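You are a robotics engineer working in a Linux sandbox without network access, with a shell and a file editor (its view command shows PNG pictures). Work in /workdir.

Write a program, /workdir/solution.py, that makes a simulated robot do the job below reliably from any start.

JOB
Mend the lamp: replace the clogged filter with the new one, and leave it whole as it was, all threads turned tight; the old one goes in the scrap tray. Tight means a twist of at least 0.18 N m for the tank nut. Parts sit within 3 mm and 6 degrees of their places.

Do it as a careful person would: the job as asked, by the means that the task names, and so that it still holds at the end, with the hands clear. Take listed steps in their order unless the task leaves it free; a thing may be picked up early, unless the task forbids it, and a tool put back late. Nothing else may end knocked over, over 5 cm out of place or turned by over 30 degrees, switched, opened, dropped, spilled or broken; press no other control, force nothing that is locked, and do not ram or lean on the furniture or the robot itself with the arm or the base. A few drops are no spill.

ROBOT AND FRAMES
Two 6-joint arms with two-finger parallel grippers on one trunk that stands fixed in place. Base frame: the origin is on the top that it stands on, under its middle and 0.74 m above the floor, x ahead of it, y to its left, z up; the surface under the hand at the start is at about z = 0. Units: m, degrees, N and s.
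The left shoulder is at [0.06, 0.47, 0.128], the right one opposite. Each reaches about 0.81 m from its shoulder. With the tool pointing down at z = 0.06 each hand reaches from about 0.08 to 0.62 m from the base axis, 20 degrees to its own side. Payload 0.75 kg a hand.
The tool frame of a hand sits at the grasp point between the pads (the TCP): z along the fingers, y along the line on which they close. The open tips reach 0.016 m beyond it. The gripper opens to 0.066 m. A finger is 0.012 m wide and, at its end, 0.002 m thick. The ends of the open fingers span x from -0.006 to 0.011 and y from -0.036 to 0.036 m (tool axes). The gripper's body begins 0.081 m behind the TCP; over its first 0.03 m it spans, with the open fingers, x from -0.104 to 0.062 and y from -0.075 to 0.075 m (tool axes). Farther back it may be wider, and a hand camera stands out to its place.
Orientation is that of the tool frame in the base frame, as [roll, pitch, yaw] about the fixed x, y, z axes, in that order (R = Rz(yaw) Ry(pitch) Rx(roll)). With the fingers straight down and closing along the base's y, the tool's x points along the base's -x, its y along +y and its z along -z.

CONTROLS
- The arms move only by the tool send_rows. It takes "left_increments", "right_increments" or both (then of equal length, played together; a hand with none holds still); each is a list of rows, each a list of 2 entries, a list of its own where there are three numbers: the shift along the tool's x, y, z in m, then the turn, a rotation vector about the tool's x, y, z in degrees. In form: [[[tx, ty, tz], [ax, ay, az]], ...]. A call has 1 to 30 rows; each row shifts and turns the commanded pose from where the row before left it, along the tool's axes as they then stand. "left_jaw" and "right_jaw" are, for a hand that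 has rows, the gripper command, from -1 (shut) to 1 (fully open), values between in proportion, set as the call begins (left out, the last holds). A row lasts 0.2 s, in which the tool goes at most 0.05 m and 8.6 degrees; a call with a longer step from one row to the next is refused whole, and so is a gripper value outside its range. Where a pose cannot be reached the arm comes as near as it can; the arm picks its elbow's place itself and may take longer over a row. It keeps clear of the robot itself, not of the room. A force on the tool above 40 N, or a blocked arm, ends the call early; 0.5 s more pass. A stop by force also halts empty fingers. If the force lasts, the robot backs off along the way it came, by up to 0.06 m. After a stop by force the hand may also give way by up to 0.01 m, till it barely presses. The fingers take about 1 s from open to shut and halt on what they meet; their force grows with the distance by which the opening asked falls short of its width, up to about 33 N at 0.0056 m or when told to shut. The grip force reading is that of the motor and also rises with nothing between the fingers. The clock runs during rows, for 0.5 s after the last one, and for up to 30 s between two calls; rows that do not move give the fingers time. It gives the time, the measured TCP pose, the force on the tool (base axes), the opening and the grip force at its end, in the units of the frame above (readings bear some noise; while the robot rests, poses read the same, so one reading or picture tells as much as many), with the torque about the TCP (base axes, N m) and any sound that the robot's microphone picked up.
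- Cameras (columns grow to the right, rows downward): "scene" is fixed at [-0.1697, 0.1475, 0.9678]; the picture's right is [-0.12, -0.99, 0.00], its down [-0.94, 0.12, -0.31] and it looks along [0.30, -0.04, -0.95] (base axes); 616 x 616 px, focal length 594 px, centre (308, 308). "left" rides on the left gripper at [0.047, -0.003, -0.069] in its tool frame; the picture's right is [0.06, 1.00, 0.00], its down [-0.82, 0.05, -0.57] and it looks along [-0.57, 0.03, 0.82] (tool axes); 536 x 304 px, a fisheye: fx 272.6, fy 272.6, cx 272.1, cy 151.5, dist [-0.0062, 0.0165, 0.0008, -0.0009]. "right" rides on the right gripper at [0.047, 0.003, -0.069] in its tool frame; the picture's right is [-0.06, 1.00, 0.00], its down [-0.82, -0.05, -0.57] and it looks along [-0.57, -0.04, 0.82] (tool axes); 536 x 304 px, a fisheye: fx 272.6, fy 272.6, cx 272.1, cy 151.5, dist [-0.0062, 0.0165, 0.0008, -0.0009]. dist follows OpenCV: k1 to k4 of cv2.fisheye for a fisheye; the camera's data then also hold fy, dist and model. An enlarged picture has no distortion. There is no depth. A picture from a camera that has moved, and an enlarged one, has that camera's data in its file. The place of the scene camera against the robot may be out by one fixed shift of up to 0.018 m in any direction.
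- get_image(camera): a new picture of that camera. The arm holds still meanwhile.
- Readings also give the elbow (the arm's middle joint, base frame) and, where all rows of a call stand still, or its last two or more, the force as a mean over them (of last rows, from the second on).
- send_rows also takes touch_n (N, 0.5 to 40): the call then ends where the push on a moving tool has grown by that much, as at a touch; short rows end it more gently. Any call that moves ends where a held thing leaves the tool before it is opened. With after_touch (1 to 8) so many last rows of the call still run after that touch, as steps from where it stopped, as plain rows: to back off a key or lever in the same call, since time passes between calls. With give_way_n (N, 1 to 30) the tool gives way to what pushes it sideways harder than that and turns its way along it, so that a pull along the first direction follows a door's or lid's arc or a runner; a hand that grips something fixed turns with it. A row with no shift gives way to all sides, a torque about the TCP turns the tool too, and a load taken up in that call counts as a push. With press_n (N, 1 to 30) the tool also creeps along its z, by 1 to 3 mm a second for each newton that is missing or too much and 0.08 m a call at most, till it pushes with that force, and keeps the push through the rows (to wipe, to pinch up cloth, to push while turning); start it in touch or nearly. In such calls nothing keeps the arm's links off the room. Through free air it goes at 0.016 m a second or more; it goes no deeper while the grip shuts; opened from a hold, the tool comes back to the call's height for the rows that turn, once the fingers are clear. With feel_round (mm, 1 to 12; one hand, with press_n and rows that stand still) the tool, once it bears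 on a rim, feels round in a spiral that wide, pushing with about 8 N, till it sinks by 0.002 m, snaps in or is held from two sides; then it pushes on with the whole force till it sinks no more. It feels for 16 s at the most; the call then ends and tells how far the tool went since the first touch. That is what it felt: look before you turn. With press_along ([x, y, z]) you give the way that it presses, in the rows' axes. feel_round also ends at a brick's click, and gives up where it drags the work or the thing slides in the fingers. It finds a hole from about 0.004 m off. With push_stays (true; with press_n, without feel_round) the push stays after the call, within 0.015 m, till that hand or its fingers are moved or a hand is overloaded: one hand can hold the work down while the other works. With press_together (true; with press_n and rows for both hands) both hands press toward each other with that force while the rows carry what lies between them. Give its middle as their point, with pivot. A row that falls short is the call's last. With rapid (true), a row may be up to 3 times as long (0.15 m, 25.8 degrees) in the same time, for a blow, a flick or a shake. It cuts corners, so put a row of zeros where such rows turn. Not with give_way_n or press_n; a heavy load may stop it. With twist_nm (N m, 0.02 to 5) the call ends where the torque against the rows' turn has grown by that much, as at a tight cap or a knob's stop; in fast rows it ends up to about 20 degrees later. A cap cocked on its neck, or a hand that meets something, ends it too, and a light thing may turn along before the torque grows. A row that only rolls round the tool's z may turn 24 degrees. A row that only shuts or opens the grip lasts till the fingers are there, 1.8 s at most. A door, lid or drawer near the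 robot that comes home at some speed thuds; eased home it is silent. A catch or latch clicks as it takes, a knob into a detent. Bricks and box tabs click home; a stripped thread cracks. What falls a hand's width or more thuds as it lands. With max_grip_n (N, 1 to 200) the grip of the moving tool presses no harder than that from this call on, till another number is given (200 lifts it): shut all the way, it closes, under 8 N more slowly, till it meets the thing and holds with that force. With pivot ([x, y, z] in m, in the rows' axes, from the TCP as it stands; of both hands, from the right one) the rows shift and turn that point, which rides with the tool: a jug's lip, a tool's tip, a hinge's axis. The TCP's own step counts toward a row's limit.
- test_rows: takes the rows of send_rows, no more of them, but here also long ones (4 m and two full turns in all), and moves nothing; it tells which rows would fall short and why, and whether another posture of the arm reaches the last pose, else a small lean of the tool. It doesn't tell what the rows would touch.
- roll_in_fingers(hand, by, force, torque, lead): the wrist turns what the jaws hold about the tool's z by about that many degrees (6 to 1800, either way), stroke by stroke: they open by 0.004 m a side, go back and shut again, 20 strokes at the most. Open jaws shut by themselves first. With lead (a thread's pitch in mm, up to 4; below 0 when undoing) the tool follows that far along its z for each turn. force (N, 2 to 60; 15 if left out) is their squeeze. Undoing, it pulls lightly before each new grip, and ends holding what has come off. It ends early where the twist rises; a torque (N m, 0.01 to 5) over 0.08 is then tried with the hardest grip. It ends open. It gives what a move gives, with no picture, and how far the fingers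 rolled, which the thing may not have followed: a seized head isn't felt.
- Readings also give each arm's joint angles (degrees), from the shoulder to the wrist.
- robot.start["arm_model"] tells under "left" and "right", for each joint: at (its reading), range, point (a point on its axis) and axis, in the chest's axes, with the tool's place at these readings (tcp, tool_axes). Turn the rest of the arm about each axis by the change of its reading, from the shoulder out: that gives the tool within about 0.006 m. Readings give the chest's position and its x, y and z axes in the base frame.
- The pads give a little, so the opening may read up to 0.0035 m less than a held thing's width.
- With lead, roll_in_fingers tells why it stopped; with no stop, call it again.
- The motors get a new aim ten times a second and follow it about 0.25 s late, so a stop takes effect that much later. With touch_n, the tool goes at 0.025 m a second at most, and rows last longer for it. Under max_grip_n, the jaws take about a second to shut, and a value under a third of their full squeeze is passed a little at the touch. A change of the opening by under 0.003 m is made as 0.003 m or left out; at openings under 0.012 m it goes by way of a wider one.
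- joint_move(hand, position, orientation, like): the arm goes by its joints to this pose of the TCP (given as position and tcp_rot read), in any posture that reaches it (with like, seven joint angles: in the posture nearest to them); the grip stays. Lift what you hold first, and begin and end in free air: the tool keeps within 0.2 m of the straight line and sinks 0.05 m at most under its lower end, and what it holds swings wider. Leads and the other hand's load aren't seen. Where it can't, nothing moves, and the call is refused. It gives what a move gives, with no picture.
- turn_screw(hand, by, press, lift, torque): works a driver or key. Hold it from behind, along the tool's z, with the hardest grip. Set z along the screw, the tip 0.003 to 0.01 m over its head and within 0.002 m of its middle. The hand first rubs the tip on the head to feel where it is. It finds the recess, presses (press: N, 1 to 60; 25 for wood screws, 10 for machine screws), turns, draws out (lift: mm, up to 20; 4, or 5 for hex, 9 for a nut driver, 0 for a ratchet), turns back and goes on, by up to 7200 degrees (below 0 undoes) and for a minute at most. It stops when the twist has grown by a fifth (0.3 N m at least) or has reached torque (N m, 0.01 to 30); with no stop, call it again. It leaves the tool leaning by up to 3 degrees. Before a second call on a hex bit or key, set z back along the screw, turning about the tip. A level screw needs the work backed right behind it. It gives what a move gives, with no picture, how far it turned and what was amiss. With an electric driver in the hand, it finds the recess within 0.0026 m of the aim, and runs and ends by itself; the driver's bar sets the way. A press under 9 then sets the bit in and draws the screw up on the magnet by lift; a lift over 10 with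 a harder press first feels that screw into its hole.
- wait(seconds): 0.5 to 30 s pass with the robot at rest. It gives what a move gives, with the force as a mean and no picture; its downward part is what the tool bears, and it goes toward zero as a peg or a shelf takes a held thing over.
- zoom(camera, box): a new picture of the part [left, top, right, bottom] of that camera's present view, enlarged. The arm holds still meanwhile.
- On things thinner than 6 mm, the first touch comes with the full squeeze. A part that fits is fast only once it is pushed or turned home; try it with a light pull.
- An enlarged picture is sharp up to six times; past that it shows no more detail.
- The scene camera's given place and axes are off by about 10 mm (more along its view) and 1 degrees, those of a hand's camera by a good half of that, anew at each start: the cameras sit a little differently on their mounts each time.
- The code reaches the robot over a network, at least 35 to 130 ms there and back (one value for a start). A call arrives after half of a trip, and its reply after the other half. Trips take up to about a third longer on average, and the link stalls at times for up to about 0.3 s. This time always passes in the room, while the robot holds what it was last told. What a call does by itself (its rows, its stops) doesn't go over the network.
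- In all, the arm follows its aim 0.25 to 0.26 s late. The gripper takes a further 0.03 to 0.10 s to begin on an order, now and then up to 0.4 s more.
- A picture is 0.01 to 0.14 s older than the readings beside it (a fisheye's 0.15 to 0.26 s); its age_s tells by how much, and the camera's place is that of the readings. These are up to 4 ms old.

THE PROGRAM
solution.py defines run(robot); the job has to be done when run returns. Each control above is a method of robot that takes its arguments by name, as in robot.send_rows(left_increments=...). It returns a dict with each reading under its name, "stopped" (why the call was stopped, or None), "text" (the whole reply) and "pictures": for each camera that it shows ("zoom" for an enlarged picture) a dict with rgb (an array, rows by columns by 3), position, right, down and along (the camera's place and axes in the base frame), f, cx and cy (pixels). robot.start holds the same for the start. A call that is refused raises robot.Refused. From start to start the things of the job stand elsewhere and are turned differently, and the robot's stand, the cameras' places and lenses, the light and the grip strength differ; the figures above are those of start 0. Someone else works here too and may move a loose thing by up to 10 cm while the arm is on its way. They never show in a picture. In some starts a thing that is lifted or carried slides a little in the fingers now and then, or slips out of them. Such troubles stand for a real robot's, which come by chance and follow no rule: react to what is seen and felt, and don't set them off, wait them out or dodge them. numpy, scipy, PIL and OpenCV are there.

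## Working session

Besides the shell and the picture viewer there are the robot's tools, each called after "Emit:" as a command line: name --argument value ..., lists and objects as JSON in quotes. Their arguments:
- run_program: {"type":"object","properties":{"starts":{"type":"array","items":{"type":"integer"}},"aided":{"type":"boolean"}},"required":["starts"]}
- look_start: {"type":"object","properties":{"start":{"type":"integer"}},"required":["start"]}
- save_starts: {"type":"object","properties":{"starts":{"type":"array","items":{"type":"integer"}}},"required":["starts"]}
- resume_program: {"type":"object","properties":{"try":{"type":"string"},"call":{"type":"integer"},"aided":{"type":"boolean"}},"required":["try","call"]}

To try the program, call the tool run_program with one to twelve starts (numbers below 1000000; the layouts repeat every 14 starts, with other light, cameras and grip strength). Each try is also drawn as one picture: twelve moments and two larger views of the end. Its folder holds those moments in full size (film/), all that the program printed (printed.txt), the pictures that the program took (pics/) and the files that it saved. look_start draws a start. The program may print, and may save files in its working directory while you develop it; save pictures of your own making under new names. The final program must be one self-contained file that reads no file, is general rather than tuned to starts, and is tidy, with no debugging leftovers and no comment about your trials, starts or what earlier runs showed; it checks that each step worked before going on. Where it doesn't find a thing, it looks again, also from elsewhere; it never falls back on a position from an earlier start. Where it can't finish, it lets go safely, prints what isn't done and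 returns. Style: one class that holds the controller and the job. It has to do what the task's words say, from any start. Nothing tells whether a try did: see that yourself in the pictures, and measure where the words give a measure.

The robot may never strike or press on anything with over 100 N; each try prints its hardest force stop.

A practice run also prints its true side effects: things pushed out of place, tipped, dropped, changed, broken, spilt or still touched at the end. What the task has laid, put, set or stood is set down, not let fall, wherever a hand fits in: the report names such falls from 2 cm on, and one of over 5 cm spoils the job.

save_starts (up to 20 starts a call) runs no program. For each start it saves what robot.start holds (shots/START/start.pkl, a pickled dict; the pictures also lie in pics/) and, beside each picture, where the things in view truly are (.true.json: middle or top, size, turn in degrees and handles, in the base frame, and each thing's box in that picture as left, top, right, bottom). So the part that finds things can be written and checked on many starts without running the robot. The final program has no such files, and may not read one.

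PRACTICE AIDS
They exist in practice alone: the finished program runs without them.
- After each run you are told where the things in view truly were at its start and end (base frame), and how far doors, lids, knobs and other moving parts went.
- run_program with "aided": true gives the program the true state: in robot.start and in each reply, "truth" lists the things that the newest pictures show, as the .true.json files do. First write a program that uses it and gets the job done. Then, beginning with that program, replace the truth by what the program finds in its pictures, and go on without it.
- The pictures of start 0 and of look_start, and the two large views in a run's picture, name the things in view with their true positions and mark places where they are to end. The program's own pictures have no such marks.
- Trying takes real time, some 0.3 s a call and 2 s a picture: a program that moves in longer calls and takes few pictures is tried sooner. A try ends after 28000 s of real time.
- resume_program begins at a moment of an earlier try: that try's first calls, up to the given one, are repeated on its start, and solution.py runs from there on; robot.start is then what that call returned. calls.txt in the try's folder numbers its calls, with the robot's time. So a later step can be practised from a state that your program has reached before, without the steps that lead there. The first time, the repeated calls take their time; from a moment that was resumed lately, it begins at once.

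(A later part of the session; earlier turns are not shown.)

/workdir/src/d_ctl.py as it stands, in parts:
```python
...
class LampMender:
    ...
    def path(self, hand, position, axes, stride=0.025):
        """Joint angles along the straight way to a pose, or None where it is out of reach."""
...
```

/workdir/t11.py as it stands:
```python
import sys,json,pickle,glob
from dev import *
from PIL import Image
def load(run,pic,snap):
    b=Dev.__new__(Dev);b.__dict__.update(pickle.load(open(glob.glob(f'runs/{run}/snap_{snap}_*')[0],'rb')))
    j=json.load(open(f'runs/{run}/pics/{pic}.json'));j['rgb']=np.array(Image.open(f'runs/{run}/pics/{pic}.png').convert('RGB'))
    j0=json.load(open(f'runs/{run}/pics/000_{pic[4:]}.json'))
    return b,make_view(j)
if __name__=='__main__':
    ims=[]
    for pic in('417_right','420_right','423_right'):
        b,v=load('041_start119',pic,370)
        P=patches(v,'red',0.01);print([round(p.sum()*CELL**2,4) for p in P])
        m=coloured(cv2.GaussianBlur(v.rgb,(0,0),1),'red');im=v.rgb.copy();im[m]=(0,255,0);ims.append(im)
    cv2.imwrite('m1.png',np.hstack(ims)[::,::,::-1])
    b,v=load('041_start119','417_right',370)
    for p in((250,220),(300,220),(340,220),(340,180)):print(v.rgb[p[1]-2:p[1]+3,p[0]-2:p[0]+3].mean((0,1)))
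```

```bash
cd /workdir && awk '/def seated/{f=1} f' mend.py | head -c 29800
```

```text
    def seated(self, name):
        """Where a part sits on the lamp."""
        return solid(PARTS[name].shape, along(self.lamp, self.on_rod.get(name, PARTS[name].seat)), self.lamp.axis)

    def track(self, hand, name, body):
        """Measure again, from close by, a part that was just seen."""
        if name not in self.on_rod:
            view = self.look_at(hand, [body], 0.008)
            body = locate_loose(view, body, (0.003, 0.004))
            return body
        nut = name == "nut"
        lamp = solid(stack(self.on_rod, "nut"), self.lamp.base, self.lamp.axis)
        view = self.look_at(hand, [lamp, body], 0.006)
        rise = (body.base - self.lamp.base) @ self.lamp.axis
        lamp = locate(view, lamp, (0.003, 0.003, 1.5), [body] * nut)
        guess = moved(body, along(lamp, rise), lamp.axis)
        body = fit(view, guess, (0.001, 0.001, 0.3), reaches=(8, 5, 3, 2, 2))
        if body.score < 0.4:
            body = max(body, locate(view, guess, (0.002, 0.002, 0.5)), key=lambda found: found.score)
        if lamp.score > 0.3:
            self.place_lamp(hand, lamp)
            if nut and body.score > 0.3:
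                self.on_rod[name] = (body.base - lamp.base) @ lamp.axis
        return body

    def grip_pose(self, name, body, yaw, slant=0.0, above=0.0):
        """The tool pose that takes a part.  The nut has to be on the axis that the wrist rolls
        about, and a lying part is taken from the side of its top, so that it can be stood up."""
        if lies(body):
            heading = np.degrees(np.arctan2(body.axis[1], body.axis[0]))
            facing = abs(wrap(heading - yaw)) < 90
            axes = pointing_down(heading, SLANT) if facing else pointing_down(heading + 180, -SLANT)
            return along(body, PARTS[name].height - 0.008) - axes[:, 2] * (TIP - 0.006 + above), axes
        axes = swing(UP, body.axis) @ pointing_down(yaw, slant)
        tips = along(body, PARTS[name].tips + 0.008 * np.sin(np.radians(abs(slant))))
        return tips - axes @ (0 if name == "nut" else 0.002, 0, TIP + above), axes

    def home_in(self, hand, name, body, yaw, slant=0.0, above=0.0):
        """Steer the open hand by its camera until it stands as asked; returns the part."""
        tolerance = 0.003 if above else 0.0008 if name in self.on_rod else 0.0012
        play = max(tolerance, 0.0018)
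        for _ in range(7):
            before, body = body, self.track(hand, name, body)
            if before.axis @ body.axis < 0 and name in REVERSIBLE:
                body = flipped(body)
            if body.score < 0.3 or angle(before.axis, body.axis) > 35:
                raise Setback(f"the {name} is not where it was")
            goal = self.grip_pose(name, body, yaw, slant, above)
            if np.all(np.array(self.miss(hand, *goal)) < (tolerance, play, 1000 * play)):
                break
            if self.state[f"{hand}_force"][2] > 20 and self.pose(hand)[0][2] > goal[0][2] + 0.003:
                raise Setback(f"something is in the way at the {name}")
            self.nudge(hand, *goal, play)
        if max(self.miss(hand, *goal)[:2]) > 0.003 + tolerance:
            raise Setback(f"the {hand} hand does not get to the {name}")
        return body

    def reach_for(self, hand, name, body, yaw, slant=0.0):
        """Bring the open fingers round a part; returns the part as it is then seen."""
        piece = PARTS[name]
        self.set_jaw(hand, min(piece.width + 0.018, FULL_OPENING))
        above = 0.010 + (piece.width / 2 if lies(body) else piece.height - piece.tips)
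        self.travel(hand, *self.grip_pose(name, body, yaw, slant, above + 0.003))
        body = self.home_in(hand, name, body, yaw, slant, above)
        self.move(hand, *self.grip_pose(name, body, yaw, slant, 0.001), stride=0.012)
        return self.home_in(hand, name, body, yaw, slant)

    def in_hand(self, hand):
        """Where the part that the hand holds is now."""
        (position, axes), load = self.pose(hand), self.held[hand]
        narrowed = min(0, (self.opening(hand) + 0.0012) / PARTS[load.name].width - 1) * ("filter" in load.name)
        squash = np.eye(3) + narrowed * axes @ np.diag([-0.2, 1, 0]) @ axes.T
        return solid(PARTS[load.name].shape, position + axes @ load.base, axes @ load.axis, squash)

    def grasp(self, hand, name, body):
        piece = PARTS[name]
        self.set_jaw(hand, 0, piece.force)
        if not -0.007 < self.opening(hand) - piece.width < 0.003:
            raise Setback(f"the fingers missed the {name}")
        position, axes = self.pose(hand)
        self.held[hand] = SimpleNamespace(name=name, width=self.opening(hand), yaw=yaw_of(axes),
                                          base=(body.base - position) @ axes * [1, 0, 1], axis=body.axis @ axes)

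    def check_hold(self, hand, view=None):
        """Measure how the part lies between the fingers; returns it."""
        guess = self.in_hand(hand)
        view = view or self.look_at(hand, [guess], 0.008)
        body = locate(view, guess, (0.002, 0.002, 3))
        if body.score < 0.45:
            body = max(body, locate(view, guess, (0.004, 0.004, 8)), key=lambda found: found.score)
        if body.score > 0.3:
            (position, axes), load = self.pose(hand), self.held[hand]
            load.base, load.axis = (body.base - position) @ axes, body.axis @ axes
        return moved(self.in_hand(hand), self.in_hand(hand).base, score=body.score)

    def release(self, hand):
        width, self.held[hand] = PARTS[self.held[hand].name].width, None
        self.set_jaw(hand, min(width + 0.016, FULL_OPENING))

    def carry_pose(self, hand, base, yaw):
        """The tool pose at which the held part stands on this point, as upright as the hand can hold it."""
        load, axes = self.held[hand], pointing_down(yaw)
        righting = rotvec(swing(axes @ load.axis, UP))
        tilt = max(np.linalg.norm(righting) - np.radians(SLANT), 0)
        axes = rot(righting - unit(righting) * tilt) @ axes
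        return base + UP * PARTS[load.name].shape[0, 0] * np.sin(tilt) - axes @ load.base, axes

    def room_at(self, hand, pose, ignore):
        """How much room, up to what is plenty, the hand has at a pose; far below zero out of its reach."""
        return min(self.clearance(hand, *pose, ignore), 0.02) if self.reaches(hand, *pose) else -1

    def best_yaw(self, hand, pose_at, ignore, wish=180):
        """The yaw whose pose leaves the hand most room, as near to the wished one as may be."""
        return max([*range(90, 271, 15), np.clip(wish, 90, 270)],
                   key=lambda yaw: self.room_at(hand, pose_at(yaw), ignore) - abs(yaw - wish) * 2e-5)

    # ---- on the table

    def room_at_rims(self, name, position, axes):
        """How far the fingertips, opened round a part, stay from the edges of the boards and the tray."""
        tips = [position + axes @ (x, side * (PARTS[name].width / 2 + 0.012), TIP)
                for x in (-0.006, 0.011) for side in (1, -1)]
        return min([inset(rim, tip) * np.sign(inset(rim, np.mean(tips, 0))) - 0.012
                    for rim in self.rims for tip in tips if tip[2] < 0.04], default=1)

    def best_grip(self, hand, name):
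        """How to take a loose part (the part, yaw and slant): with room, not in a way that has just
        failed, and else as plainly as may be."""
        def merit(grip):
            (_, yaw, slant), pose = grip, self.grip_pose(name, *grip)
            room = min(self.room_at(hand, pose, name), self.room_at_rims(name, *pose) + 0.01)
            failures = sum(abs(pose[1][:, 1] @ closing) > 0.8 for closing in self.balked)
            return room - 0.006 * failures - abs(yaw - 180) * 2e-5 - abs(slant) * 7e-4
        body = self.loose[name]
        bodies = [body, flipped(body)] if lies(body) and name in REVERSIBLE else [body]
        grips = [(body, yaw, 0) for body in bodies for yaw in range(90, 271, 15)]
        if lies(body) or merit(max(grips, key=merit)) < 0:
            grips += [(body, yaw, slant) for body in bodies for yaw in range(45, 316, 15) for slant in (-30, 30)]
        grip = max(grips, key=merit)
        if merit(grip) < -0.06:
            raise Setback(f"the {hand} hand has no room at the {name}")
        return grip

    def pick_up(self, hand, name, grip):
        self.balked.append(self.grip_pose(name, *grip)[1][:, 1])
        self.grasp(hand, name, self.reach_for(hand, name, *grip))
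        self.balked.clear()
        del self.loose[name]
        self.move(hand, self.pose(hand)[0] + 0.025 * UP)
        self.check_hold(hand)

    def best_spot(self, hands, name, grid, usable):
        """The usable cell that leaves most room round a part, of those that these hands reach."""
        piece = PARTS[name]
        room = cv2.distanceTransform(usable.astype(np.uint8), cv2.DIST_L2, 5)[::3, ::3] * CELL - piece.shape[0, 0]
        spots, room = grid[::3, ::3][room > 0], room[room > 0]
        others = {other: middle_of(body)[:2] for other, body in self.loose.items() if other != name}
        apart = np.array(list(others.values()) or [grid[usable].mean(0)[:2]])
        poses = {yaw: self.grip_pose(name, solid(piece.shape, np.zeros(3)), yaw) for yaw in range(90, 271, 45)}
        merits = []
        for spot, margin in zip(spots, room):
            gaps = [np.linalg.norm(spot[:2] - at) - piece.spread - PARTS[other].spread for other, at in others.items()]
            gaps.append(max(self.clearance(hands[0], spot + position, axes, name) - 0.01 - abs(yaw - 180) * 1e-4
                            for yaw, (position, axes) in poses.items()))
            merits.append(min(margin, *gaps, 0.016) + 0.05 * min(np.linalg.norm(apart - spot[:2], axis=1).min(), 0.12))
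        for k in np.argsort(merits)[::-1]:
            if merits[k] > -0.004 and all(self.gets_to(hand, name, spots[k]) for hand in hands):
                return spots[k]
        return None

    def free_spot(self, hand, name):
        """A place for a part on the hand's own board."""
        grid = table_grid(self.stand[hand][2] + BOARD_TOP)
        for lookout in ("board", "below", "beside"):
            self.go_lookout(hand, lookout)
            for mat in patches(self.snap(hand), "red", grid[0, 0, 2]):
                if mat.sum() * CELL ** 2 > BOARD_AREA and grid[mat][:, 1].mean() * SIDE[hand] > 0:
                    spot = self.best_spot([hand], name, grid, mat)
                    if spot is not None:
                        return spot
        return self.shared_spot(hand, name)

    def shared_spot(self, hand, name):
        """A place for a part on the bare table, where both hands can get at it."""
        grid = table_grid(self.stand[hand][2])
        for seer in sorted(SIDE, key=lambda side: SIDE[side] * self.stand[hand][1]):
            self.withdraw(OTHER[seer])
            self.go_lookout(seer, "middle")
            lamp = self.see_lamp(seer)
            if lamp:
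                view = self.snap(seer)
                view.eye = view.eye + self.stand[hand] - lamp.base
                covered = sum(patches(view, "red", grid[0, 0, 2] + BOARD_TOP), np.zeros(grid.shape[:2], np.uint8))
                bare = in_sight(view, grid) & (cv2.dilate(covered, np.ones((25, 25), np.uint8)) == 0)
                bare[bare] = ~hides(moved(lamp, self.stand[hand]), view.eye, grid[bare])
                spot = self.best_spot([hand, OTHER[hand]], name, grid, bare)
                if spot is not None:
                    return spot
        raise Setback(f"no free place for the {name} is to be seen")

    def lower(self, hand, position, axes):
        """Lower the load until it stands, which is expected near this pose.  A light touch well
        above it is only the friction of the joints."""
        for touch, beyond in ((5, 0.016), (5, 0.016), (15, 0.003), (30, 0.001)):
            stopped = self.glide(hand, position - beyond * UP, axes, 0.003, touch_n=touch)
            if not stopped or self.pose(hand)[0][2] < position[2] + 0.006:
                return
        raise Setback(f"something is in the way of the {self.held[hand].name}")

    def set_down(self, hand, spot, yaw=None):
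        """Lower the held part until it stands, let go and rise."""
        name = self.held[hand].name
        yaw = yaw or self.best_yaw(hand, lambda heading: self.carry_pose(hand, spot, heading), name)
        if spot[1] * SIDE[hand] < 0.1:
            self.withdraw(OTHER[hand])
        position, axes = self.carry_pose(hand, spot, yaw)
        self.travel(hand, position + 0.022 * UP, axes)
        self.check_hold(hand)
        self.lower(hand, *self.carry_pose(hand, spot, yaw))
        self.loose[name] = solid(PARTS[name].shape, self.in_hand(hand).base)
        self.release(hand)
        self.move(hand, self.pose(hand)[0] + (PARTS[name].height - PARTS[name].tips + 0.025) * UP, stride=0.012)
        body = self.recognise(hand, name, self.loose[name], (0.004, 0.005))
        if not body:
            raise Setback(f"the {name} does not stand where it was put")
        self.loose[name] = body

    def find_tray(self):
        for lookout in sorted(LOOKOUTS, key=lambda other: other != "ahead"):
            for hand in SIDE:
                self.withdraw(OTHER[hand])
                self.set_jaw(hand, FULL_OPENING)
                self.go_lookout(hand, lookout)
                tray = tray_in(self.snap(hand), self.stand[hand][2], 0.8)
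                if tray:
                    return tray
        raise Setback("the scrap tray is not to be seen")

    def measure_tray(self, hand, known):
        """Measure the scrap tray near its known place: from behind it or, past a load, from beside it."""
        self.withdraw(OTHER[hand])
        for back, aside in ((0.05, 0.17), (0.04, 0.11), (0.09, 0.17), (0.01, 0.17)):
            offset = (-back, aside * SIDE[hand], 0.24) if self.held[hand] else (-back - 0.02, 0, 0.22)
            self.travel(hand, known.middle + offset, pointing_down(180))
            tray = tray_in(self.snap(hand), self.stand[hand][2], 0.65)
            if tray and np.linalg.norm(tray.middle - known.middle) < 0.12:
                return tray
        raise Setback("the scrap tray is not where it was")

    # ---- on the rod

    def post(self, watcher, bearing):
        """The pose from which a hand watches the rod; bearing turns it from the side to the front."""
        yaw = SIDE[watcher] * (90 - bearing)
        out = rot(UP * np.radians(yaw))[:, 0]
        return self.stand[watcher] + 0.14 * UP + 0.17 * out, pointing_down(yaw, 45)

    def bearings(self, watcher):
        """Two bearings, 35 degrees apart, at which the watching hand has room; the sideways one last."""
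        def merit(bearing):
            return min(self.clearance(watcher, *self.post(watcher, b), "lamp") for b in (bearing, bearing + 35))
        first = max(range(0, -36, -5), key=lambda bearing: min(merit(bearing), 0.03))
        return sorted((first, first + 35), key=abs, reverse=True)

    def start_watch(self, watcher, bearing):
        """Post the watching hand, and let it measure the lamp at rest."""
        worker = OTHER[watcher]
        if (self.pose(worker)[0] - self.stand[worker])[1] * SIDE[watcher] > 0.04:
            self.withdraw(worker)
        self.travel(watcher, *self.post(watcher, bearing))
        self.rest = self.see_lamp(watcher) or next(iter(self.scan(watcher, "lamp")), None)
        if not self.rest or np.linalg.norm(self.rest.base - self.stand[watcher]) > 0.06:
            raise Setback("the lamp is not to be seen from the side")

    def expect(self, height, spread):
        """Begin to follow the held part's misfit: its sideways offset from the rod, its height on
        the lamp and its tilt against the rod."""
        self.misfit = np.array([0, 0, height, 0, 0])
        self.doubt = np.diag([spread] * 3 + [np.radians(2)] * 2) ** 2

    def weigh(self, view, rod, body, across, deep, lean):
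        """Take what a picture shows into the misfit.  It may be off so far across and along the
        line of sight (m), and in the part's lean (degrees)."""
        height = (body.base - rod.base) @ rod.axis
        seen = np.r_[(body.base - along(rod, height))[:2], height, (body.axis - rod.axis)[:2]]
        sight = unit(body.base - view.eye)
        noise = np.diag([across, across, 0.0003] + [np.radians(lean)] * 2) ** 2
        noise[:3, :3] += np.outer(sight, sight) * deep ** 2
        noise[3:, 3:] += np.outer(sight[:2], sight[:2]) * np.radians(5 * lean) ** 2
        gain = self.doubt @ np.linalg.inv(self.doubt + noise)
        self.misfit, self.doubt = self.misfit + gain @ (seen - self.misfit), self.doubt - gain @ self.doubt

    def carried(self, before, after):
        """Take a move of the held part into the misfit."""
        self.misfit = self.misfit + np.r_[after.base - before.base, (after.axis - before.axis)[:2]]

    def search_spread(self):
        return float(np.clip(np.sqrt(self.doubt.diagonal()[:3].max()), 0.002, 0.01))

    def glance(self, hand):
        """Let the working hand's camera measure the misfit, past its load; returns whether it could."""
        before, spread = self.in_hand(hand), self.search_spread()
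        lamp = solid(stack(self.on_rod, self.held[hand].name), before.base - self.misfit[:3])
        view = self.look_at(hand, [lamp, before], 0.004 + spread)
        body = self.check_hold(hand, view)
        self.carried(before, body)
        lamp = locate(view, lamp, (spread, spread, 0.03), [body])
        if lamp.score < 0.4 or body.score < 0.3:
            return False
        self.weigh(view, lamp, body, 0.0005, 0.0012, 0.5)
        return True

    def watch(self, hand, touching):
        """Measure the misfit with both cameras; returns how far the lamp has been lifted.  While
        the part touches the rod, a lean of the lamp counts as the part's own."""
        name, rest = self.held[hand].name, self.rest
        glanced = name != "tank" and self.glance(hand)
        lamp = solid(stack(self.on_rod, name), rest.base, rest.axis)
        body = moved(self.in_hand(hand), along(rest, self.misfit[2]) + np.r_[self.misfit[:2], 0],
                     unit(rest.axis + np.r_[self.misfit[3:], 0]))
        for spread in (self.search_spread(), 0.012):
            view = self.look_at(OTHER[hand], [lamp, body], 0.004 + 2 * spread)
            found = locate(view, body, (spread, spread, 3))
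            if found.score > 0.3 or glanced:
                break
        lamp = locate(view, lamp, (0.002, 0.002, 1.5), [found])
        if lamp.score < 0.25 or found.score < 0.25 and not glanced:
            raise Setback(f"the {name} and the lamp are not seen as expected")
        if not touching:
            self.rest = lamp
        if found.score > 0.25 and not (glanced and "filter" in name):
            self.weigh(view, moved(lamp, lamp.base, self.rest.axis, lamp.score), found, 0.0002, 0.005, 0.4)
        return (lamp.base - self.rest.base) @ self.rest.axis

    def steer(self, hand, height, play=0.0005):
        """Move the held part so as to undo its misfit and bring it within play of this height."""
        load, before, (position, axes) = self.held[hand], self.in_hand(hand), self.pose(hand)
        shift = np.array([0, 0, height]) - self.misfit[:3]
        turn = swing(before.axis, unit(before.axis - np.r_[self.misfit[3:], 0]))
        goal = before.base + shift + turn @ (position - before.base), turn @ axes
        self.nudge(hand, *goal, play, load.base[2] - PARTS[load.name].entry)
        self.reckon(hand, before)

    def reckon(self, hand, before):
        """Take a move of the arm, as it is read, into the misfit."""
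        after = self.in_hand(hand)
        self.carried(before, after)
        drift = 0.0003 + 0.04 * np.linalg.norm(after.base - before.base)
        self.doubt = self.doubt + np.diag([drift, drift, 3 * drift] + [np.radians(0.4)] * 2) ** 2

    def off_centre(self, hand):
        """How far the mouth of the held part's bore is beside the rod."""
        return np.linalg.norm(self.misfit[:2] + PARTS[self.held[hand].name].entry * self.misfit[3:])

    def centre(self, hand, height, tolerance):
        """Hold the part upright over the rod, near this height; returns how far off it was."""
        offsets = []
        for attempt in range(12):
            self.watch(hand, False)
            offsets.append(self.off_centre(hand))
            tilt = np.degrees(np.linalg.norm(self.misfit[3:]))
            if offsets[-1] < tolerance * (1 + attempt / 8) and abs(self.misfit[2] - height) < 0.0035 and tilt < 1.5:
                return offsets[0]
            self.steer(hand, height, 0.003)
        raise Setback(f"the {self.held[hand].name} cannot be centred over the rod")

    def thread_on(self, hand, mouth):
        """Lower the centred part past the height where it meets the rod; returns whether the rod
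        has gone into its bore."""
        for _ in range(3):
            before = self.in_hand(hand)
            self.sink(hand, self.misfit[2] - mouth + 0.0035)
            self.reckon(hand, before)
            self.watch(hand, True)
            if self.misfit[2] < mouth - 0.0016:
                return True
            if self.off_centre(hand) > 0.0015:
                break
        self.steer(hand, mouth + 0.008)
        return False

    def slide_up(self, hand):
        """Draw the held part off the rod, in steps that keep it in line."""
        for _ in range(16):
            lifted = self.watch(hand, True)
            if self.misfit[2] > ROD_TOP + 0.006:
                return
            self.steer(hand, self.misfit[2] + (-lifted if lifted > 0.003 else 0.018))
        raise Setback(f"the {self.held[hand].name} sticks on the rod")

    def slide_down(self, hand, seat):
        """Lead the held part down the rod to this height, in steps that keep it in line."""
        step, stalls = 0.01, 0
        while self.misfit[2] > seat + 0.001:
            before = self.misfit[2]
            goal = max(before - step, seat - 0.002)
            self.steer(hand, goal)
            self.watch(hand, True)
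            stalled = before - self.misfit[2] < 0.4 * (before - goal)
            step, stalls = (0.006, stalls + 1) if stalled else (min(step + 0.005, 0.018), 0)
            if stalls == 2 and self.misfit[2] > seat + 0.002 + max(TIP - self.held[hand].base[2], 0):
                raise Setback(f"the {self.held[hand].name} does not go down the rod")
            if stalls == 2:
                return

    def lamp_yaw(self, hand, name, wish=180):
        return self.best_yaw(hand, lambda yaw: self.grip_pose(name, self.seated(name), yaw), "lamp", wish)

    def take_off(self, hand, name):
        self.find_lamp(hand)
        if "tank" in self.on_rod and name not in self.as_found:
            heading = self.measure_heading(hand, self.seated("tank"))
            self.as_found[name] = SimpleNamespace(hand=hand, base=self.stand[hand], heading=heading)
        self.start_watch(OTHER[hand], self.bearings(OTHER[hand])[-1])
        if name == "nut":
            self.unscrew(hand)
        else:
            self.grasp(hand, name, self.reach_for(hand, name, self.seated(name), self.lamp_yaw(hand, name)))
            self.expect(self.on_rod[name], 0.001)
        del self.on_rod[name]
        self.slide_up(hand)
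        self.check_hold(hand)

    def put_on(self, hand, yaw):
        """Thread the held part onto the rod and lead it down to where it rests."""
        name, watcher = self.held[hand].name, OTHER[hand]
        piece, (oblique, sideways) = PARTS[name], self.bearings(watcher)
        self.start_watch(watcher, oblique)
        self.travel(hand, *self.carry_pose(hand, self.stand[hand] + CLEAR * UP, yaw))
        self.check_hold(hand)
        self.expect(CLEAR, 0.01)
        mouth = ROD_TOP - piece.entry
        self.centre(hand, ROD_TOP + 0.012, 0.002)
        self.centre(hand, mouth + 0.006, 0.0008)
        for bearing in (sideways, oblique) * 3:
            self.start_watch(watcher, bearing)
            if self.centre(hand, mouth + 0.006, 0.0005) < 0.002 and self.thread_on(hand, mouth):
                self.slide_down(hand, piece.seat + THREAD * (name == "nut"))
                return
        raise Setback(f"the {name} does not go onto the rod")

    def measure_heading(self, hand, tank):
        """Which way the tank's reflector faces, from the view that shows it most clearly."""
        sightings = []
        for yaw in (180, 180 - 60 * SIDE[hand], 180 + 60 * SIDE[hand]):
            axes = pointing_down(yaw)
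            pose = along(tank, 0.15) + 0.022 * axes[:, 0], axes
            if self.reaches(hand, *pose) and self.clearance(hand, *pose, "lamp") > -0.01:
                self.travel(hand, *pose)
            view = self.look_at(hand, [tank], 0.02)
            tank = locate(view, tank, (0.003, 0.003, 2))
            sightings.append(heading_in(view, tank))
            if sightings[-1][1] > 0.19:
                break
        return max(sightings, key=lambda sighting: sighting[1])[0]

    def height_on_rod(self, watcher, name):
        """How high on the rod the watching hand sees this part, or None where it is not there."""
        piece, rest = PARTS[name], self.rest
        lamp = solid(stack(self.on_rod, name), rest.base, rest.axis)
        guesses = [solid(piece.shape, along(rest, height), rest.axis)
                   for height in np.arange(piece.seat, ROD_TOP - piece.entry + 0.004, 0.006)]
        view = self.look_at(watcher, [lamp, guesses[0], guesses[-1]], 0.012)
        body = max((locate(view, guess, (0.003, 0.002, 1.5)) for guess in guesses), key=lambda found: found.score)
        lamp = locate(view, lamp, (0.003, 0.002, 1.5), [body])
        height = (body.base - lamp.base) @ lamp.axis
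        seen = body.score > 0.55 or body.score > 0.35 and colour_share(view, body, piece.colour) > 0.25
        threaded = np.linalg.norm(body.base - along(lamp, height)) < 0.005 and height > piece.seat - 0.002
        return height if seen and threaded and lamp.score > 0.3 else None

    def settle(self, name):
        """Note where a part is that has left the fingers: on the rod, or else near where it fell."""
        (hand, body), seat = self.let_go[name], PARTS[name].seat
        height, watcher = None, OTHER[hand]
        if np.linalg.norm((body.base - self.stand[hand])[:2]) < 0.06:
            for bearing in self.bearings(watcher)[::-1]:
                self.start_watch(watcher, bearing)
                height = self.height_on_rod(watcher, name)
                if height:
                    break
        if height is None:
            self.on_rod.pop(name, None)
            self.loose[name] = solid(body.shape, np.r_[body.base[:2], self.stand[hand][2] + BOARD_TOP / 2])
        else:
            self.on_rod[name] = height if height > seat + 0.002 else seat
        del self.let_go[name]

    # ---- the nut

    def stroke(self, hand, nut, degrees):
        """Grip the nut, hold the lamp down by it and turn; returns whether the nut resisted."""
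        self.grasp(hand, "nut", nut)
        relaxed = self.bear_down(hand, 0.25)
        stopped = self.roll(hand, degrees, 13, twist_nm=0.13)
        if degrees > 0 and not stopped:
            self.drag.append(self.twist(hand))
        self.ease_off(hand, relaxed)
        return bool(stopped)

    def regrip(self, hand, nut, yaw):
        """Let go of the nut and stand ready for the next stroke."""
        self.release(hand)
        self.roll(hand, yaw_of(self.pose(hand)[1]) - yaw, 23)
        return self.home_in(hand, "nut", nut, yaw)

    def nut_gap(self):
        return self.on_rod["nut"] - PARTS["nut"].seat

    def comes_off(self, hand):
        """Try with a light pull whether the gripped nut has left its thread."""
        self.expect(self.on_rod["nut"], 0.001)
        self.watch(hand, True)
        height = self.misfit[2]
        self.steer(hand, height + 0.005)
        self.watch(hand, True)
        if self.misfit[2] > height + 0.0015:
            return True
        self.steer(hand, height)
        return False

    def unscrew(self, hand):
        """Undo the nut until it lifts off its thread; ends holding it."""
        nut, resisted = self.reach_for(hand, "nut", self.seated("nut"), STROKE[0]), True
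        for _ in range(36):
            if resisted and self.nut_gap() < 0.002:
                self.grasp(hand, "nut", nut)
                relaxed = self.bear_down_with(hand, 14)
                self.roll(hand, -30, 5)
                self.ease_off(hand, relaxed)
                resisted = False
            else:
                resisted = self.stroke(hand, nut, STROKE[0] - STROKE[1])
            if self.nut_gap() > THREAD - 0.0018 and self.comes_off(hand):
                return
            nut = self.regrip(hand, nut, STROKE[0])
        raise Setback("the nut does not come off")

    def run_down(self, hand, nut):
        """Run the nut down its thread to just above the tank; returns it, with the fingers open."""
        gaps = [self.nut_gap()]
        while len(gaps) < 7 or gaps[-7] - gaps[-1] > 0.0008:
            resisted = self.stroke(hand, nut, STROKE[1] - STROKE[0])
            nut = self.regrip(hand, nut, STROKE[1])
            gaps.append(self.nut_gap())
            if gaps[-1] < (0.002 if resisted else 0.0005):
                return nut
        self.take_off(hand, "nut")
        raise Setback("the nut does not run down its thread")

    def tighten(self, hand, nut):
        """A slow stroke that feels for the tank, and from there holds the lamp down and turns the nut
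        tight; returns whether it is.  What the wrist needs to turn the loose nut does not count."""
        self.grasp(hand, "nut", nut)
        drag, relaxed, twists = np.median(self.drag), self.bear_down(hand, 0.25), [0.0]
        while twists[-1] < SNUG and len(twists) 
```

```bash
cd /workdir && awk '/def seated/{f=1} f' mend.py | tail -c +29801
```

```text
< 18:
            self.roll(hand, 7)
            twists.append(self.twist(hand) - drag)
        if twists[-1] >= SNUG:
            self.bear_down_with(hand, 16)
            for _ in range(15):
                self.roll(hand, 2)
                twists.append(self.twist(hand) - drag)
                if np.mean(twists[-2:]) > TIGHT:
                    break
            self.check_hold(hand)
        self.ease_off(hand, relaxed)
        fingers_clear_of_tank = self.held[hand].base[2] > TIP + 0.0015
        return np.mean(twists[-2:]) > TIGHT and fingers_clear_of_tank

    # ---- the steps

    def gets_to(self, hand, name, point):
        """Whether the hand can hold a part upright over this point, low and high."""
        bodies = [solid(PARTS[name].shape, np.r_[point[:2], height]) for height in (CLEAR + 0.005, 0.04)]
        return all(self.reaches(hand, *self.grip_pose(name, body, 180)) for body in bodies)

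    def whereabouts(self, name):
        """Where a part is, for each hand."""
        return dict.fromkeys(SIDE, middle_of(self.loose[name])) if name in self.loose else self.stand

    def choose_hand(self, name, goals):
        """The hand that is nearer to a part, unless only the other one gets to its goal.  On the
        lamp, the filters are the left hand's and the other parts the right one's."""
        leftward = "filter" in name if name in self.on_rod else middle_of(self.loose[name])[1] > 0
        first = "left" if leftward else "right"
        if self.gets_to(first, name, goals[first]) or not self.gets_to(OTHER[first], name, goals[OTHER[first]]):
            return first
        return OTHER[first]

    def fetch(self, hand, name):
        """Get a part squarely into this hand.  One that is out of its reach is passed on by the
        other hand, and one that lies or is hemmed in is first stood in the open."""
        for _ in range(4):
            if name in self.loose:
                self.find_part(hand, name)
            places = self.whereabouts(name)
            taker = hand if self.gets_to(hand, name, places[hand]) else self.choose_hand(name, places)
            if taker != hand:
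                self.carry(taker, name, self.shared_spot(taker, name))
            elif name in self.loose and self.is_awkward(hand, name):
                self.carry(hand, name, self.free_spot(hand, name))
            else:
                self.take(hand, name)
                return
        raise Setback(f"the {name} cannot be got hold of")

    def is_awkward(self, hand, name):
        body, _, slant = self.best_grip(hand, name)
        return lies(body) or slant != 0

    def take(self, hand, name):
        if name in self.on_rod:
            self.take_off(hand, name)
            return
        if name == "tank" and name in self.as_found and not lies(self.loose[name]):
            self.tank_turn = wrap(self.as_found[name].heading - self.measure_heading(hand, self.loose[name]))
        self.pick_up(hand, name, self.best_grip(hand, name))

    def carry(self, hand, name, spot):
        """Take a part and stand it on this spot."""
        self.spots[hand, name] = spot
        if name in self.loose:
            self.find_part(hand, name)
        self.take(hand, name)
        self.set_down(hand, spot)

    def put_aside(self, name):
        hand = self.choose_hand(name, self.whereabouts(name))
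        if name in self.loose:
            body = self.find_part(hand, name)
            if angle(body.axis, UP) < 8 and np.linalg.norm(body.base - self.stand[hand]) > 0.15:
                return
            hand = self.choose_hand(name, self.whereabouts(name))
        self.carry(hand, name, self.free_spot(hand, name))

    def scrap(self, name):
        tray = self.find_tray()
        hand = self.choose_hand(name, dict.fromkeys(SIDE, tray.middle))
        self.fetch(hand, name)
        tray = self.measure_tray(hand, tray)
        self.set_down(hand, tray.middle, np.degrees(np.arctan2(tray.long[1], tray.long[0])) % 180 + 90)
        tray = self.measure_tray(hand, tray)
        offset = middle_of(self.loose[name]) - tray.middle
        if np.any(np.abs([offset @ tray.long, offset @ np.cross(UP, tray.long)]) > TRAY_SIZE / 2 - 0.02):
            raise Setback(f"the {name} is not in the tray")

    def put_back(self, name):
        hand = self.choose_hand(name, self.stand)
        self.fetch(hand, name)
        wish = self.held[hand].yaw + self.tank_turn if name == "tank" else 180
        self.put_on(hand, self.lamp_yaw(hand, name, wish))
        self.let_go[name], self.tank_turn = (hand, self.in_hand(hand)), 0.0
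        self.release(hand)
        self.rise_clear(hand)
        self.settle(name)
        if self.on_rod.get(name) != PARTS[name].seat:
            raise Setback(f"the {name} does not sit on the lamp")

    def adjust(self, hand, name, shift, turn):
        """Lift the tank, or by its tight nut the whole lamp, a little, turn and shift it, and set it down."""
        watcher, turn = OTHER[hand], np.clip(turn, -50, 50)
        self.start_watch(watcher, self.bearings(watcher)[-1])
        body = self.rest if name == "nut" else solid(TANK, along(self.rest, PARTS[name].seat), self.rest.axis)
        goal, beyond = body.base + shift, body.shape[-1, 1] + 0.005
        self.grasp(hand, name, self.reach_for(hand, name, self.seated(name), self.lamp_yaw(hand, name) - turn / 2))
        (position, axes), pivot, spin = self.pose(hand), self.in_hand(hand).base, rot(UP * np.radians(turn))
        self.move(hand, position + 0.006 * UP, axes, 0.003)
        self.move(hand, pivot + spin @ (position - pivot) + 0.006 * UP, spin @ axes)
        for attempt in range(14):
            body = locate(self.look_at(watcher, [body], 0.02), body, (0.005, 0.005, 2))
            if body.score < 0.25:
                raise Setback("the lamp is not to be seen from the side")
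            error, (position, axes) = goal - body.base, self.pose(hand)
            lifted = error[2] < -0.0008
            if np.linalg.norm(error[:2]) > (0.0006 if lifted else 0.001) and attempt < 11:
                step, righting = error + 0.004 * UP, swing(body.axis, self.rest.axis)
                base = position + beyond * axes[:, 2]
                self.nudge(hand, base + step + righting @ (position - base), righting @ axes, 0.0025, beyond)
                body = moved(body, body.base + step, self.rest.axis)
            elif lifted:
                self.sink(hand, 0.001 - error[2])
            else:
                break
        self.release(hand)
        self.rise_clear(hand)

    def align(self, name):
        """Bring the tank, or by its nut the whole lamp, to where it was before that part came off."""
        for _ in range(4):
            found = self.as_found.get(name)
            if found:
                self.find_lamp(found.hand)
            if name not in self.as_found:
                return
            shift = (found.base - self.stand[found.hand]) * (name == "nut")
            turn = wrap(found.heading - self.measure_heading(found.hand, self.seated("tank")))
            if np.linalg.norm(shift) < 0.0015 and abs(turn) < 2.5:
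                return
            self.adjust(found.hand, name, shift, turn)
        if np.linalg.norm(shift) > 0.01 or abs(turn) > 5:
            raise Setback("the lamp does not stay as it is put")

    def screw_on(self, name):
        hand = self.choose_hand(name, self.stand)
        if name in self.on_rod:
            self.find_lamp(hand)
            nut = self.reach_for(hand, name, self.seated(name), STROKE[1])
        else:
            self.fetch(hand, name)
            self.put_on(hand, STROKE[1])
            nut, self.on_rod[name] = self.in_hand(hand), self.misfit[2]
            self.place_lamp(hand, solid(stack(self.on_rod), along(nut, -self.misfit[2])))
        if self.nut_gap() > 0.0005:
            nut = self.run_down(hand, nut)
        for _ in range(8):
            if self.tighten(hand, nut):
                self.release(hand)
                self.rise_clear(hand)
                return
            nut = self.regrip(hand, nut, STROKE[1])
        raise Setback("the nut is not tight yet")

    def clear_hands(self):
        """Take both hands away, the upper one first, and set down what they carry."""
        for hand in sorted(SIDE, key=lambda side: -self.pose(side)[0][2]):
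            self.command[hand] = self.joints(hand)
            if not self.held[hand] or self.held[hand].name in self.on_rod:
                self.held[hand] = None
                self.set_jaw(hand, FULL_OPENING)
            self.rise_clear(hand)
            self.withdraw(hand)
        for hand, load in self.held.items():
            if load:
                spot = self.spots.pop((hand, load.name), None)
                self.set_down(hand, self.free_spot(hand, load.name) if spot is None else spot)
                self.withdraw(hand)

    def recover(self):
        """After a setback: free the hands, and find the lamp and what has slipped from them."""
        self.clear_hands()
        if self.lamp:
            self.find_lamp("left" if self.lamp.base[1] > 0 else "right")
        for name in list(self.let_go):
            self.settle(name)

    def persist(self, step, *arguments):
        """Try a step until it has worked; returns whether it has."""
        for attempt in range(ATTEMPTS):
            try:
                if attempt and step != self.clear_hands:
                    self.recover()
                step(*arguments)
                return True
            except (Setback, ValueError, self.robot.Refused) as setback:
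                print(f"Setback: {setback}.")
        return False

    def mend(self):
        steps = [("find the lamp", self.survey),
                 ("find the new filter", self.find_part, "left", "new filter"),
                 ("take the nut off", self.put_aside, "nut"),
                 ("take the tank off", self.put_aside, "tank"),
                 ("take the cup off", self.put_aside, "cup"),
                 ("lay the clogged filter in the scrap tray", self.scrap, "old filter"),
                 ("put the new filter on", self.put_back, "new filter"),
                 ("put the cup back", self.put_back, "cup"),
                 ("put the tank back", self.put_back, "tank"),
                 ("turn the tank as it was", self.align, "tank"),
                 ("screw the nut on tight", self.screw_on, "nut"),
                 ("stand the lamp as it was", self.align, "nut")]
        while steps and self.persist(*steps[0][1:]):
            steps.pop(0)
        self.persist(self.clear_hands)
        print("Not done: " + "; ".join(step[0] for step in steps) + "." if steps else "The lamp is mended.")


def run(robot):
    LampMender(robot).mend()
```

View /workdir/start0/pics/000_scene.png

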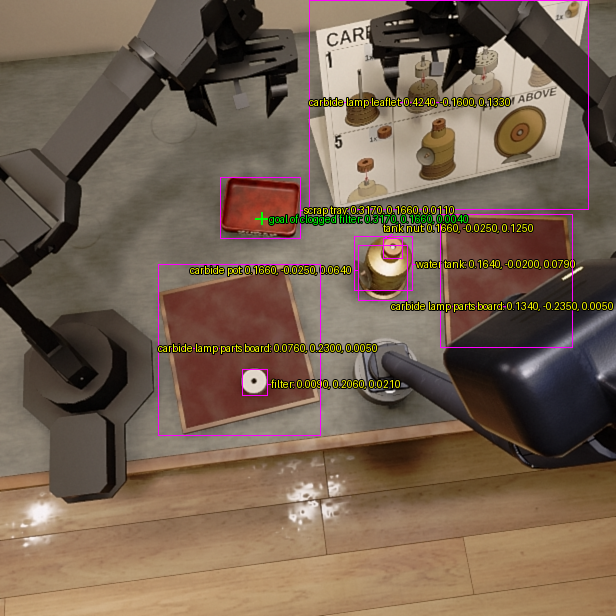

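```bash
cd /workdir && cat t13.py && cat t_fault.py && cat devpart.py && grep -n "note(" src/f_hold.py | head -40
```

```text
# tray detector on all saved full hand pictures (raw camera poses, fingers masked by darkness)
from t11 import *
import os,re
n=0;hits=[]
for d in sorted(glob.glob('runs/039_*')+glob.glob('runs/041_*')):
    out=[]
    for f in sorted(glob.glob(d+'/pics/*_left.json')+glob.glob(d+'/pics/*_right.json'))[2:40]:
        j=json.load(open(f));j['rgb']=np.array(Image.open(f[:-4]+'png').convert('RGB'));v=make_view(j)
        dark=(cv2.GaussianBlur(v.rgb,(0,0),1.5).max(2)<32).astype(np.uint8)
        v.free=cv2.erode(1-dark,np.ones((3,3),np.uint8),borderValue=0)
        t=tray_in(v,0,0.8);t2=tray_in(v,0,0)
        if t2: out.append('%s%s(%d,%d)'%(os.path.basename(f)[:5],'+' if t else '-',*(t2.middle[:2]*1000)))
    print(d[-3:],*out)

class Faulty(Dev):
    def __init__(s,robot):
        super().__init__(robot); s.done=set()
        s.rng=np.random.default_rng(int(abs(robot.start['left_position'][0])*1e4))
    def fault(s,hand,phase,p):
        load=s.held[hand]
        if load and (load.name,phase) not in s.done:
            s.done.add((load.name,phase))
            if s.rng.random()<p:
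                print(s.n,'FAULT Setback injected',load.name,phase,mm(s.in_hand(hand).base))
                s.set_jaw(hand,load.width+0.012);s.set_jaw(hand,0.01)
    def steer(s,hand,height,play=0.0005):
        up=height>s.misfit[2]+0.01
        super().steer(hand,height,play)
        if up: s.fault(hand,'up',0.6)
    def check_hold(s,hand,view=None):
        f=sys._getframe(1).f_code.co_name
        if f=='pick_up': s.fault(hand,'pick',0.4)
        if f=='set_down': s.fault(hand,'down',0.4)
        return super().check_hold(hand,view)
def run(robot):
    go(robot,Faulty(robot))


# ======================= development only
import sys,pickle,copy,traceback
np.set_printoptions(precision=1,suppress=True,linewidth=190)
def mm(x): return np.round(np.asarray(x)*1000,1)
def draw(v,bodies):
    im=(255*(v.rgb/255.)**.7).astype(np.uint8).copy()
    im[v.free==0]//=2;im[v.free==0,2]+=40
    for k,b in enumerate(bodies):
        P,_=outline(b,v.eye,7*np.linalg.norm(v.eye-b.base)/v.focal,[o for o in bodies if o is not b])
        if len(P):
          for u in project(v,P):
            if np.abs(u).max()<5000: cv2.circle(im,(int(round(u[0]*8)),int(round(u[1]*8))),6,[(0,255,0),(0,255,255),(255,0,255)][k%3],-1,cv2.LINE_AA,3)
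        cv2.putText(im,'%.2f'%b.score,(5+60*k,im.shape[0]-8),0,.6,(0,255,0),2)
    return im
def slim(v):
    v=copy.copy(v);v.image=None;v.responses={};return v
def fat(v):
    v.image=np.sqrt(v.rgb.astype(np.float32)+6);return v
NAMES=('carbide pot','water tank','tank nut','filter cup','filter','clogged filter')
TRUE={'nut':'tank nut','cup':'filter cup','tank':'water tank','new filter':'filter','old filter':'clogged filter'}
def fmt(a): return [round(float(x),2) if np.ndim(x)==0 and not isinstance(x,str) else x for x in a]
class Dev(LampMender):
    k=0;dump=()
    def __init__(s,robot):
        s.n=0;super().__init__(robot)
    def call(s,c,**k):
        s.n+=1
        try: return super().call(c,**k)
        finally:
            t=s.extra()
            if c=='send_rows' and t and 'touch_n' not in k and 'twist_nm' not in k: print(s.n,'TEXT',t[:200])
    def recover(s):
        print(s.n,'RECOVER',s.tr(),[(h,mm(s.pose(h)[0])) for h in SIDE]);s.save('recover');super().recover()
    def thing(s,name):
        for t in s.state.get('truth',[]):
            if t['name']==name and 'centre' in t: return t
    def note(s,tag,hand,view,bodies,*a):
        if tag=='done':
            print(s.n,'DONE',*a,s.tr());s.save(a[0][-8:].replace(' ','_'));return
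        if view is None:
            if tag=='misfit': print(s.n,'  M',*a,'Fz %.0f'%s.state[hand+'_force'][2],s.true_misfit(hand))
            elif tag=='miss': print('   miss',*fmt(a))
            else: print(s.n,tag,hand[0],s.ft(hand),*fmt(a),s.extra()[:18])
            return
        s.k+=1
        if tag in s.dump: pickle.dump((slim(view),bodies,s.pose(hand),s.opening(hand)),open('n%03d_%s.pkl'%(s.k,tag),'wb'))
        cv2.imwrite('n%03d_%s.jpg'%(s.k,tag),draw(view,bodies)[:,:,::-1])
        if tag=='weigh': print(s.n,'n%d'%s.k,'w %.2f %.2f'%(bodies[0].score,bodies[1].score),*a);return
        print(s.n,'n%d'%s.k,tag,hand[0],*['| %.2f %s t%s'%(b.score,mm(b.base),np.degrees(b.axis[:2])) for b in bodies],*fmt(a))
    def tr(s):
        if 'truth' not in s.robot.start: return ''
        s.n+=1;s.state.update(s.robot.get_image(camera='scene'))
        return ' '.join('%s %d %d %d y%d t%s;'%(n[:3]+n[-1],*mm(t['centre']),t['yaw'],t['tilt']) for n in NAMES for t in [s.thing(n)] if t)
    def true_misfit(s,hand):
        name=s.held[hand].name;t=s.thing(TRUE[name]);p=s.thing('carbide pot')
        if not(t and p): return ''
        return 'TRUE %s t%s'%(mm(np.array(t['centre'])-p['centre']+[0,0,.064-PARTS[name].height/2]),t['tilt'])
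    def ft(s,h): return 'p %s F %s Tz %.2f w %.1f g %.0f'%(mm(s.pose(h)[0]),np.array(s.state[h+'_force']),s.state[h+'_torque'][2],s.opening(h)*1000,s.state[h+'_grasp_force'])
    def extra(s): return '; '.join(l for l in s.state['text'].split('\n') if l and not l.startswith(('left_','right_','chest','t:','truth')) and 'joints allow' not in l)
    def save(s,name):
        pickle.dump({k:v for k,v in s.__dict__.items() if k not in('robot','state')},open('snap_%d_%s.pkl'%(s.n,name),'wb'))
def restore(robot,name):
    b=Dev.__new__(Dev);b.__dict__.update(pickle.load(open(name,'rb')))
    b.robot=robot;b.state=dict(robot.start);b.call('wait',seconds=.5);return b
def go(robot,b=None,fn=None):
    out=sys.stdout;log=open('log.txt','w')
    class Tee:
        line=''
        def write(t,x):
            log.write(x);t.line+=x
            if x.endswith('\n'):
                if any(k in t.line for k in('Setback','ERROR','mended','Not done')): out.write(t.line[:160].rstrip()+'\n')
                t.line='';log.flush()
        def flush(t): log.flush()
    sys.stdout=Tee()
    b=b or Dev(robot)
    try: (fn or b.mend)()
    except Exception as e:
        print('ERROR',b.n,repr(e),[f.name for f in traceback.extract_tb(e.__traceback__)][2:]);traceback.print_exc(file=log)
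    log.close();sys.stdout=out
def run(robot):
    go(robot)
24:        self.note("hold", hand, view, [body], (body.base - guess.base) * 1000)
131:                self.note("shared", seer, view, [solid(PARTS[name].shape, spot)] if spot is not None else [])
141:            self.note("touch", hand, None, [], (self.pose(hand)[0][2] - position[2]) * 1000)
171:                self.note("tray", hand, None, [], lookout, tray.middle * 1000 if tray else "none")
183:            self.note("tray", hand, None, [], back, tray.middle * 1000 if tray else "none")
230:        self.note("weigh", "left", view, [rod, body], seen[:3] * 1000, np.degrees(seen[3:]))
248:            self.note("lost", hand, view, [lamp, body])
268:            self.note("lost", OTHER[hand], view, [lamp, found])
274:        self.note("misfit", hand, None, [], self.misfit[:3] * 1000, np.degrees(self.misfit[3:]), (lamp.base - rest.base) * 1000)
395:            self.note("heading", hand, view, [tank, reflector(tank, sightings[-1][0])], *sightings[-1])
410:        self.note("sits", watcher, view, [lamp, body], height * 1000, colour_share(view, body, piece.colour))
441:        self.note("stroke", hand, None, [], self.on_rod["nut"] * 1000, self.twist(hand))
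511:        self.note("tighten", hand, None, [], drag, (self.held[hand].base[2] - TIP) * 1000, np.array(twists[-14:]) * 100)
```

```bash
cd /workdir && python3 - <<'E'
import json,glob,os
for d in sorted(glob.glob('shots/*'),key=lambda x:int(os.path.basename(x))):
    n=int(os.path.basename(d))
    if n>=28: continue
    th={}
    for f in glob.glob(d+'/**/*.true.json',recursive=True):
        j=json.load(open(f))
        L=j if isinstance(j,list) else j.get('things',j)
        for t in L:
            if isinstance(t,dict) and 'centre' in t: th.setdefault(t['name'],set()).add((tuple(round(1000*c) for c in t['centre'][:2]),t.get('yaw')))
    print(n,'tray',th.get('scrap tray'),'pot',th.get('carbide pot'),'boards',th.get('carbide lamp parts board'),'leaf',th.get('carbide lamp leaflet'))
E
python3 t13.py 2>&1 | cut -c1-260
```

```text
0 tray {((317, 166), -103.0)} pot {((166, -25), -160.0)} boards {((134, -235), -99.0), ((76, 230), -83.0)} leaf {((424, -160), -83.0)}
1 tray {((321, 165), -101.0)} pot {((172, -31), -85.0)} boards {((99, 245), -93.0), ((99, -254), -101.0)} leaf {((394, -153), -79.0)}
2 tray {((301, 190), -79.0)} pot {((171, 20), -95.0)} boards {((66, 231), -70.0), ((46, -203), -86.0)} leaf {((429, -184), -92.0)}
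3 tray {((319, 258), -82.0)} pot {((136, 6), -82.0)} boards {((101, 226), -98.0)} leaf None
4 tray {((320, 180), -104.0)} pot {((169, 6), -22.0)} boards {((92, -250), -91.0), ((85, 250), -90.0)} leaf {((369, -144), -93.0)}
5 tray {((246, 193), -89.0)} pot {((156, -57), -87.0)} boards {((60, -242), -86.0), ((17, 200), -86.0)} leaf {((328, -187), -88.0)}
6 tray {((286, 246), -96.0)} pot {((199, -15), -84.0)} boards {((64, 215), -100.0), ((100, -213), -102.0)} leaf {((404, -136), -97.0)}
7 tray {((314, 174), -81.0)} pot {((189, -47), -95.0)} boards {((65, 231), -110.0), ((136, -229), -85.0)} leaf {((437, -142), -85.0)}
8 tray {((293, 214), -88.0)} pot {((199, 18), -25.0)} boards {((69, 243), -100.0), ((131, -243), -100.0)} leaf {((433, -138), -83.0)}
9 tray {((314, 204), -109.0)} pot {((133, -13), -68.0)} boards {((146, -230), -99.0), ((88, 200), -78.0)} leaf {((418, -173), -86.0)}
10 tray {((298, 208), -99.0)} pot {((175, 55), -62.0)} boards {((72, 247), -89.0)} leaf {((389, -145), -81.0)}
11 tray {((349, 203), -119.0)} pot {((115, -58), -102.0)} boards {((196, -254), -98.0), ((107, 210), -89.0)} leaf {((488, -143), -83.0)}
12 tray {((296, 231), -102.0)} pot {((189, -22), -71.0)} boards {((130, -249), -85.0), ((72, 208), -83.0)} leaf {((431, -157), -96.0)}
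13 tray {((301, 179), -90.0)} pot {((103, 67), -92.0)} boards {((119, -222), -113.0), ((93, 249), -88.0)} leaf {((408, -151), -85.0)}
120 036_r-(322,187) 051_l-(282,225) 347_r-(304,183) 414_r-(305,195) 474_l+(304,216) 477_l+(299,226) 527_l+(299,226) 541_l+(299,226)
121 472_l+(295,231) 475_l+(308,216) 528_l+(308,216) 541_l+(309,216)
122 030_l-(324,217) 050_l-(311,205) 414_l-(322,207) 553_l+(335,205) 556_l+(309,228) 606_l+(306,229) 619_l+(307,229)
123 032_l+(346,208) 453_l+(367,230) 456_l+(357,225) 518_l+(358,225) 532_l+(358,224)
124 031_l-(308,221) 040_r+(278,169) 055_l-(292,233) 466_l+(315,237) 469_l+(301,255) 522_l+(300,256) 535_l+(300,255)
131 037_r+(221,124) 052_l+(268,207) 532_l+(279,209) 535_l+(257,221) 627_l+(255,221) 641_l+(255,221) 649_l-(81,187)
133 032_l-(297,185) 037_r+(315,151) 589_l+(304,182) 592_l+(312,176) 646_l+(312,176) 660_l+(313,176)
139 030_l+(315,153) 050_l-(296,155) 454_l-(300,156) 577_l+(317,164) 581_l+(311,182) 649_l+(310,183) 662_l+(310,183)
118 032_l-(303,217) 037_r+(289,166) 052_l-(295,224) 467_l+(305,228) 470_l+(295,246) 520_l+(294,247) 534_l+(294,247)
119 032_l-(306,185) 037_r+(318,153) 428_l-(306,185) 501_l+(304,186) 504_l+(313,181) 560_l+(313,180) 574_l+(312,181)
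126 032_l+(314,170) 052_l-(289,167) 506_l+(300,183) 509_l-(305,183) 571_l-(304,183) 584_l-(305,184)
127 032_l+(329,172) 037_r+(320,131) 407_r-(325,134) 467_l+(321,169) 470_l-(313,176) 520_l-(312,177) 537_l+(330,172) 540_l+(314,176)
128 031_l-(310,196) 036_r+(322,169) 436_r-(316,133) 496_l+(312,196) 502_l-(310,199) 505_l+(294,202) 568_l+(292,202) 571_l-(310,198) 577_l+(297,174) 593_l+(15,267)
129 487_l+(294,251) 490_l+(314,240) 540_l+(313,241) 553_l+(313,241)
130 032_l+(321,161) 037_r+(325,138) 533_l+(322,182) 536_l+(320,191) 592_l+(321,191) 606_l+(321,191)
132 032_l-(312,217) 041_r+(282,155) 056_l-(298,232) 505_l+(310,235) 508_l+(299,251) 577_l+(297,252) 590_l+(297,252)
137 032_l+(352,216) 465_l+(359,224) 468_l+(347,218) 514_l+(346,219) 527_l+(345,219)
138 032_l-(308,224) 037_r-(282,186) 052_l-(302,232) 1000_-(306,261) 1014_-(302,232) 1054_+(84,-287) 1096_-(302,231) 1107_-(281,186) 1118_-(309,221) 1149_+(316,233) 1171_+(310,235) 396_l-(303,231) 408_r-(281,188) 421_l-(308,219) 452_l+(317,233) 473_l+(310,234) 
```

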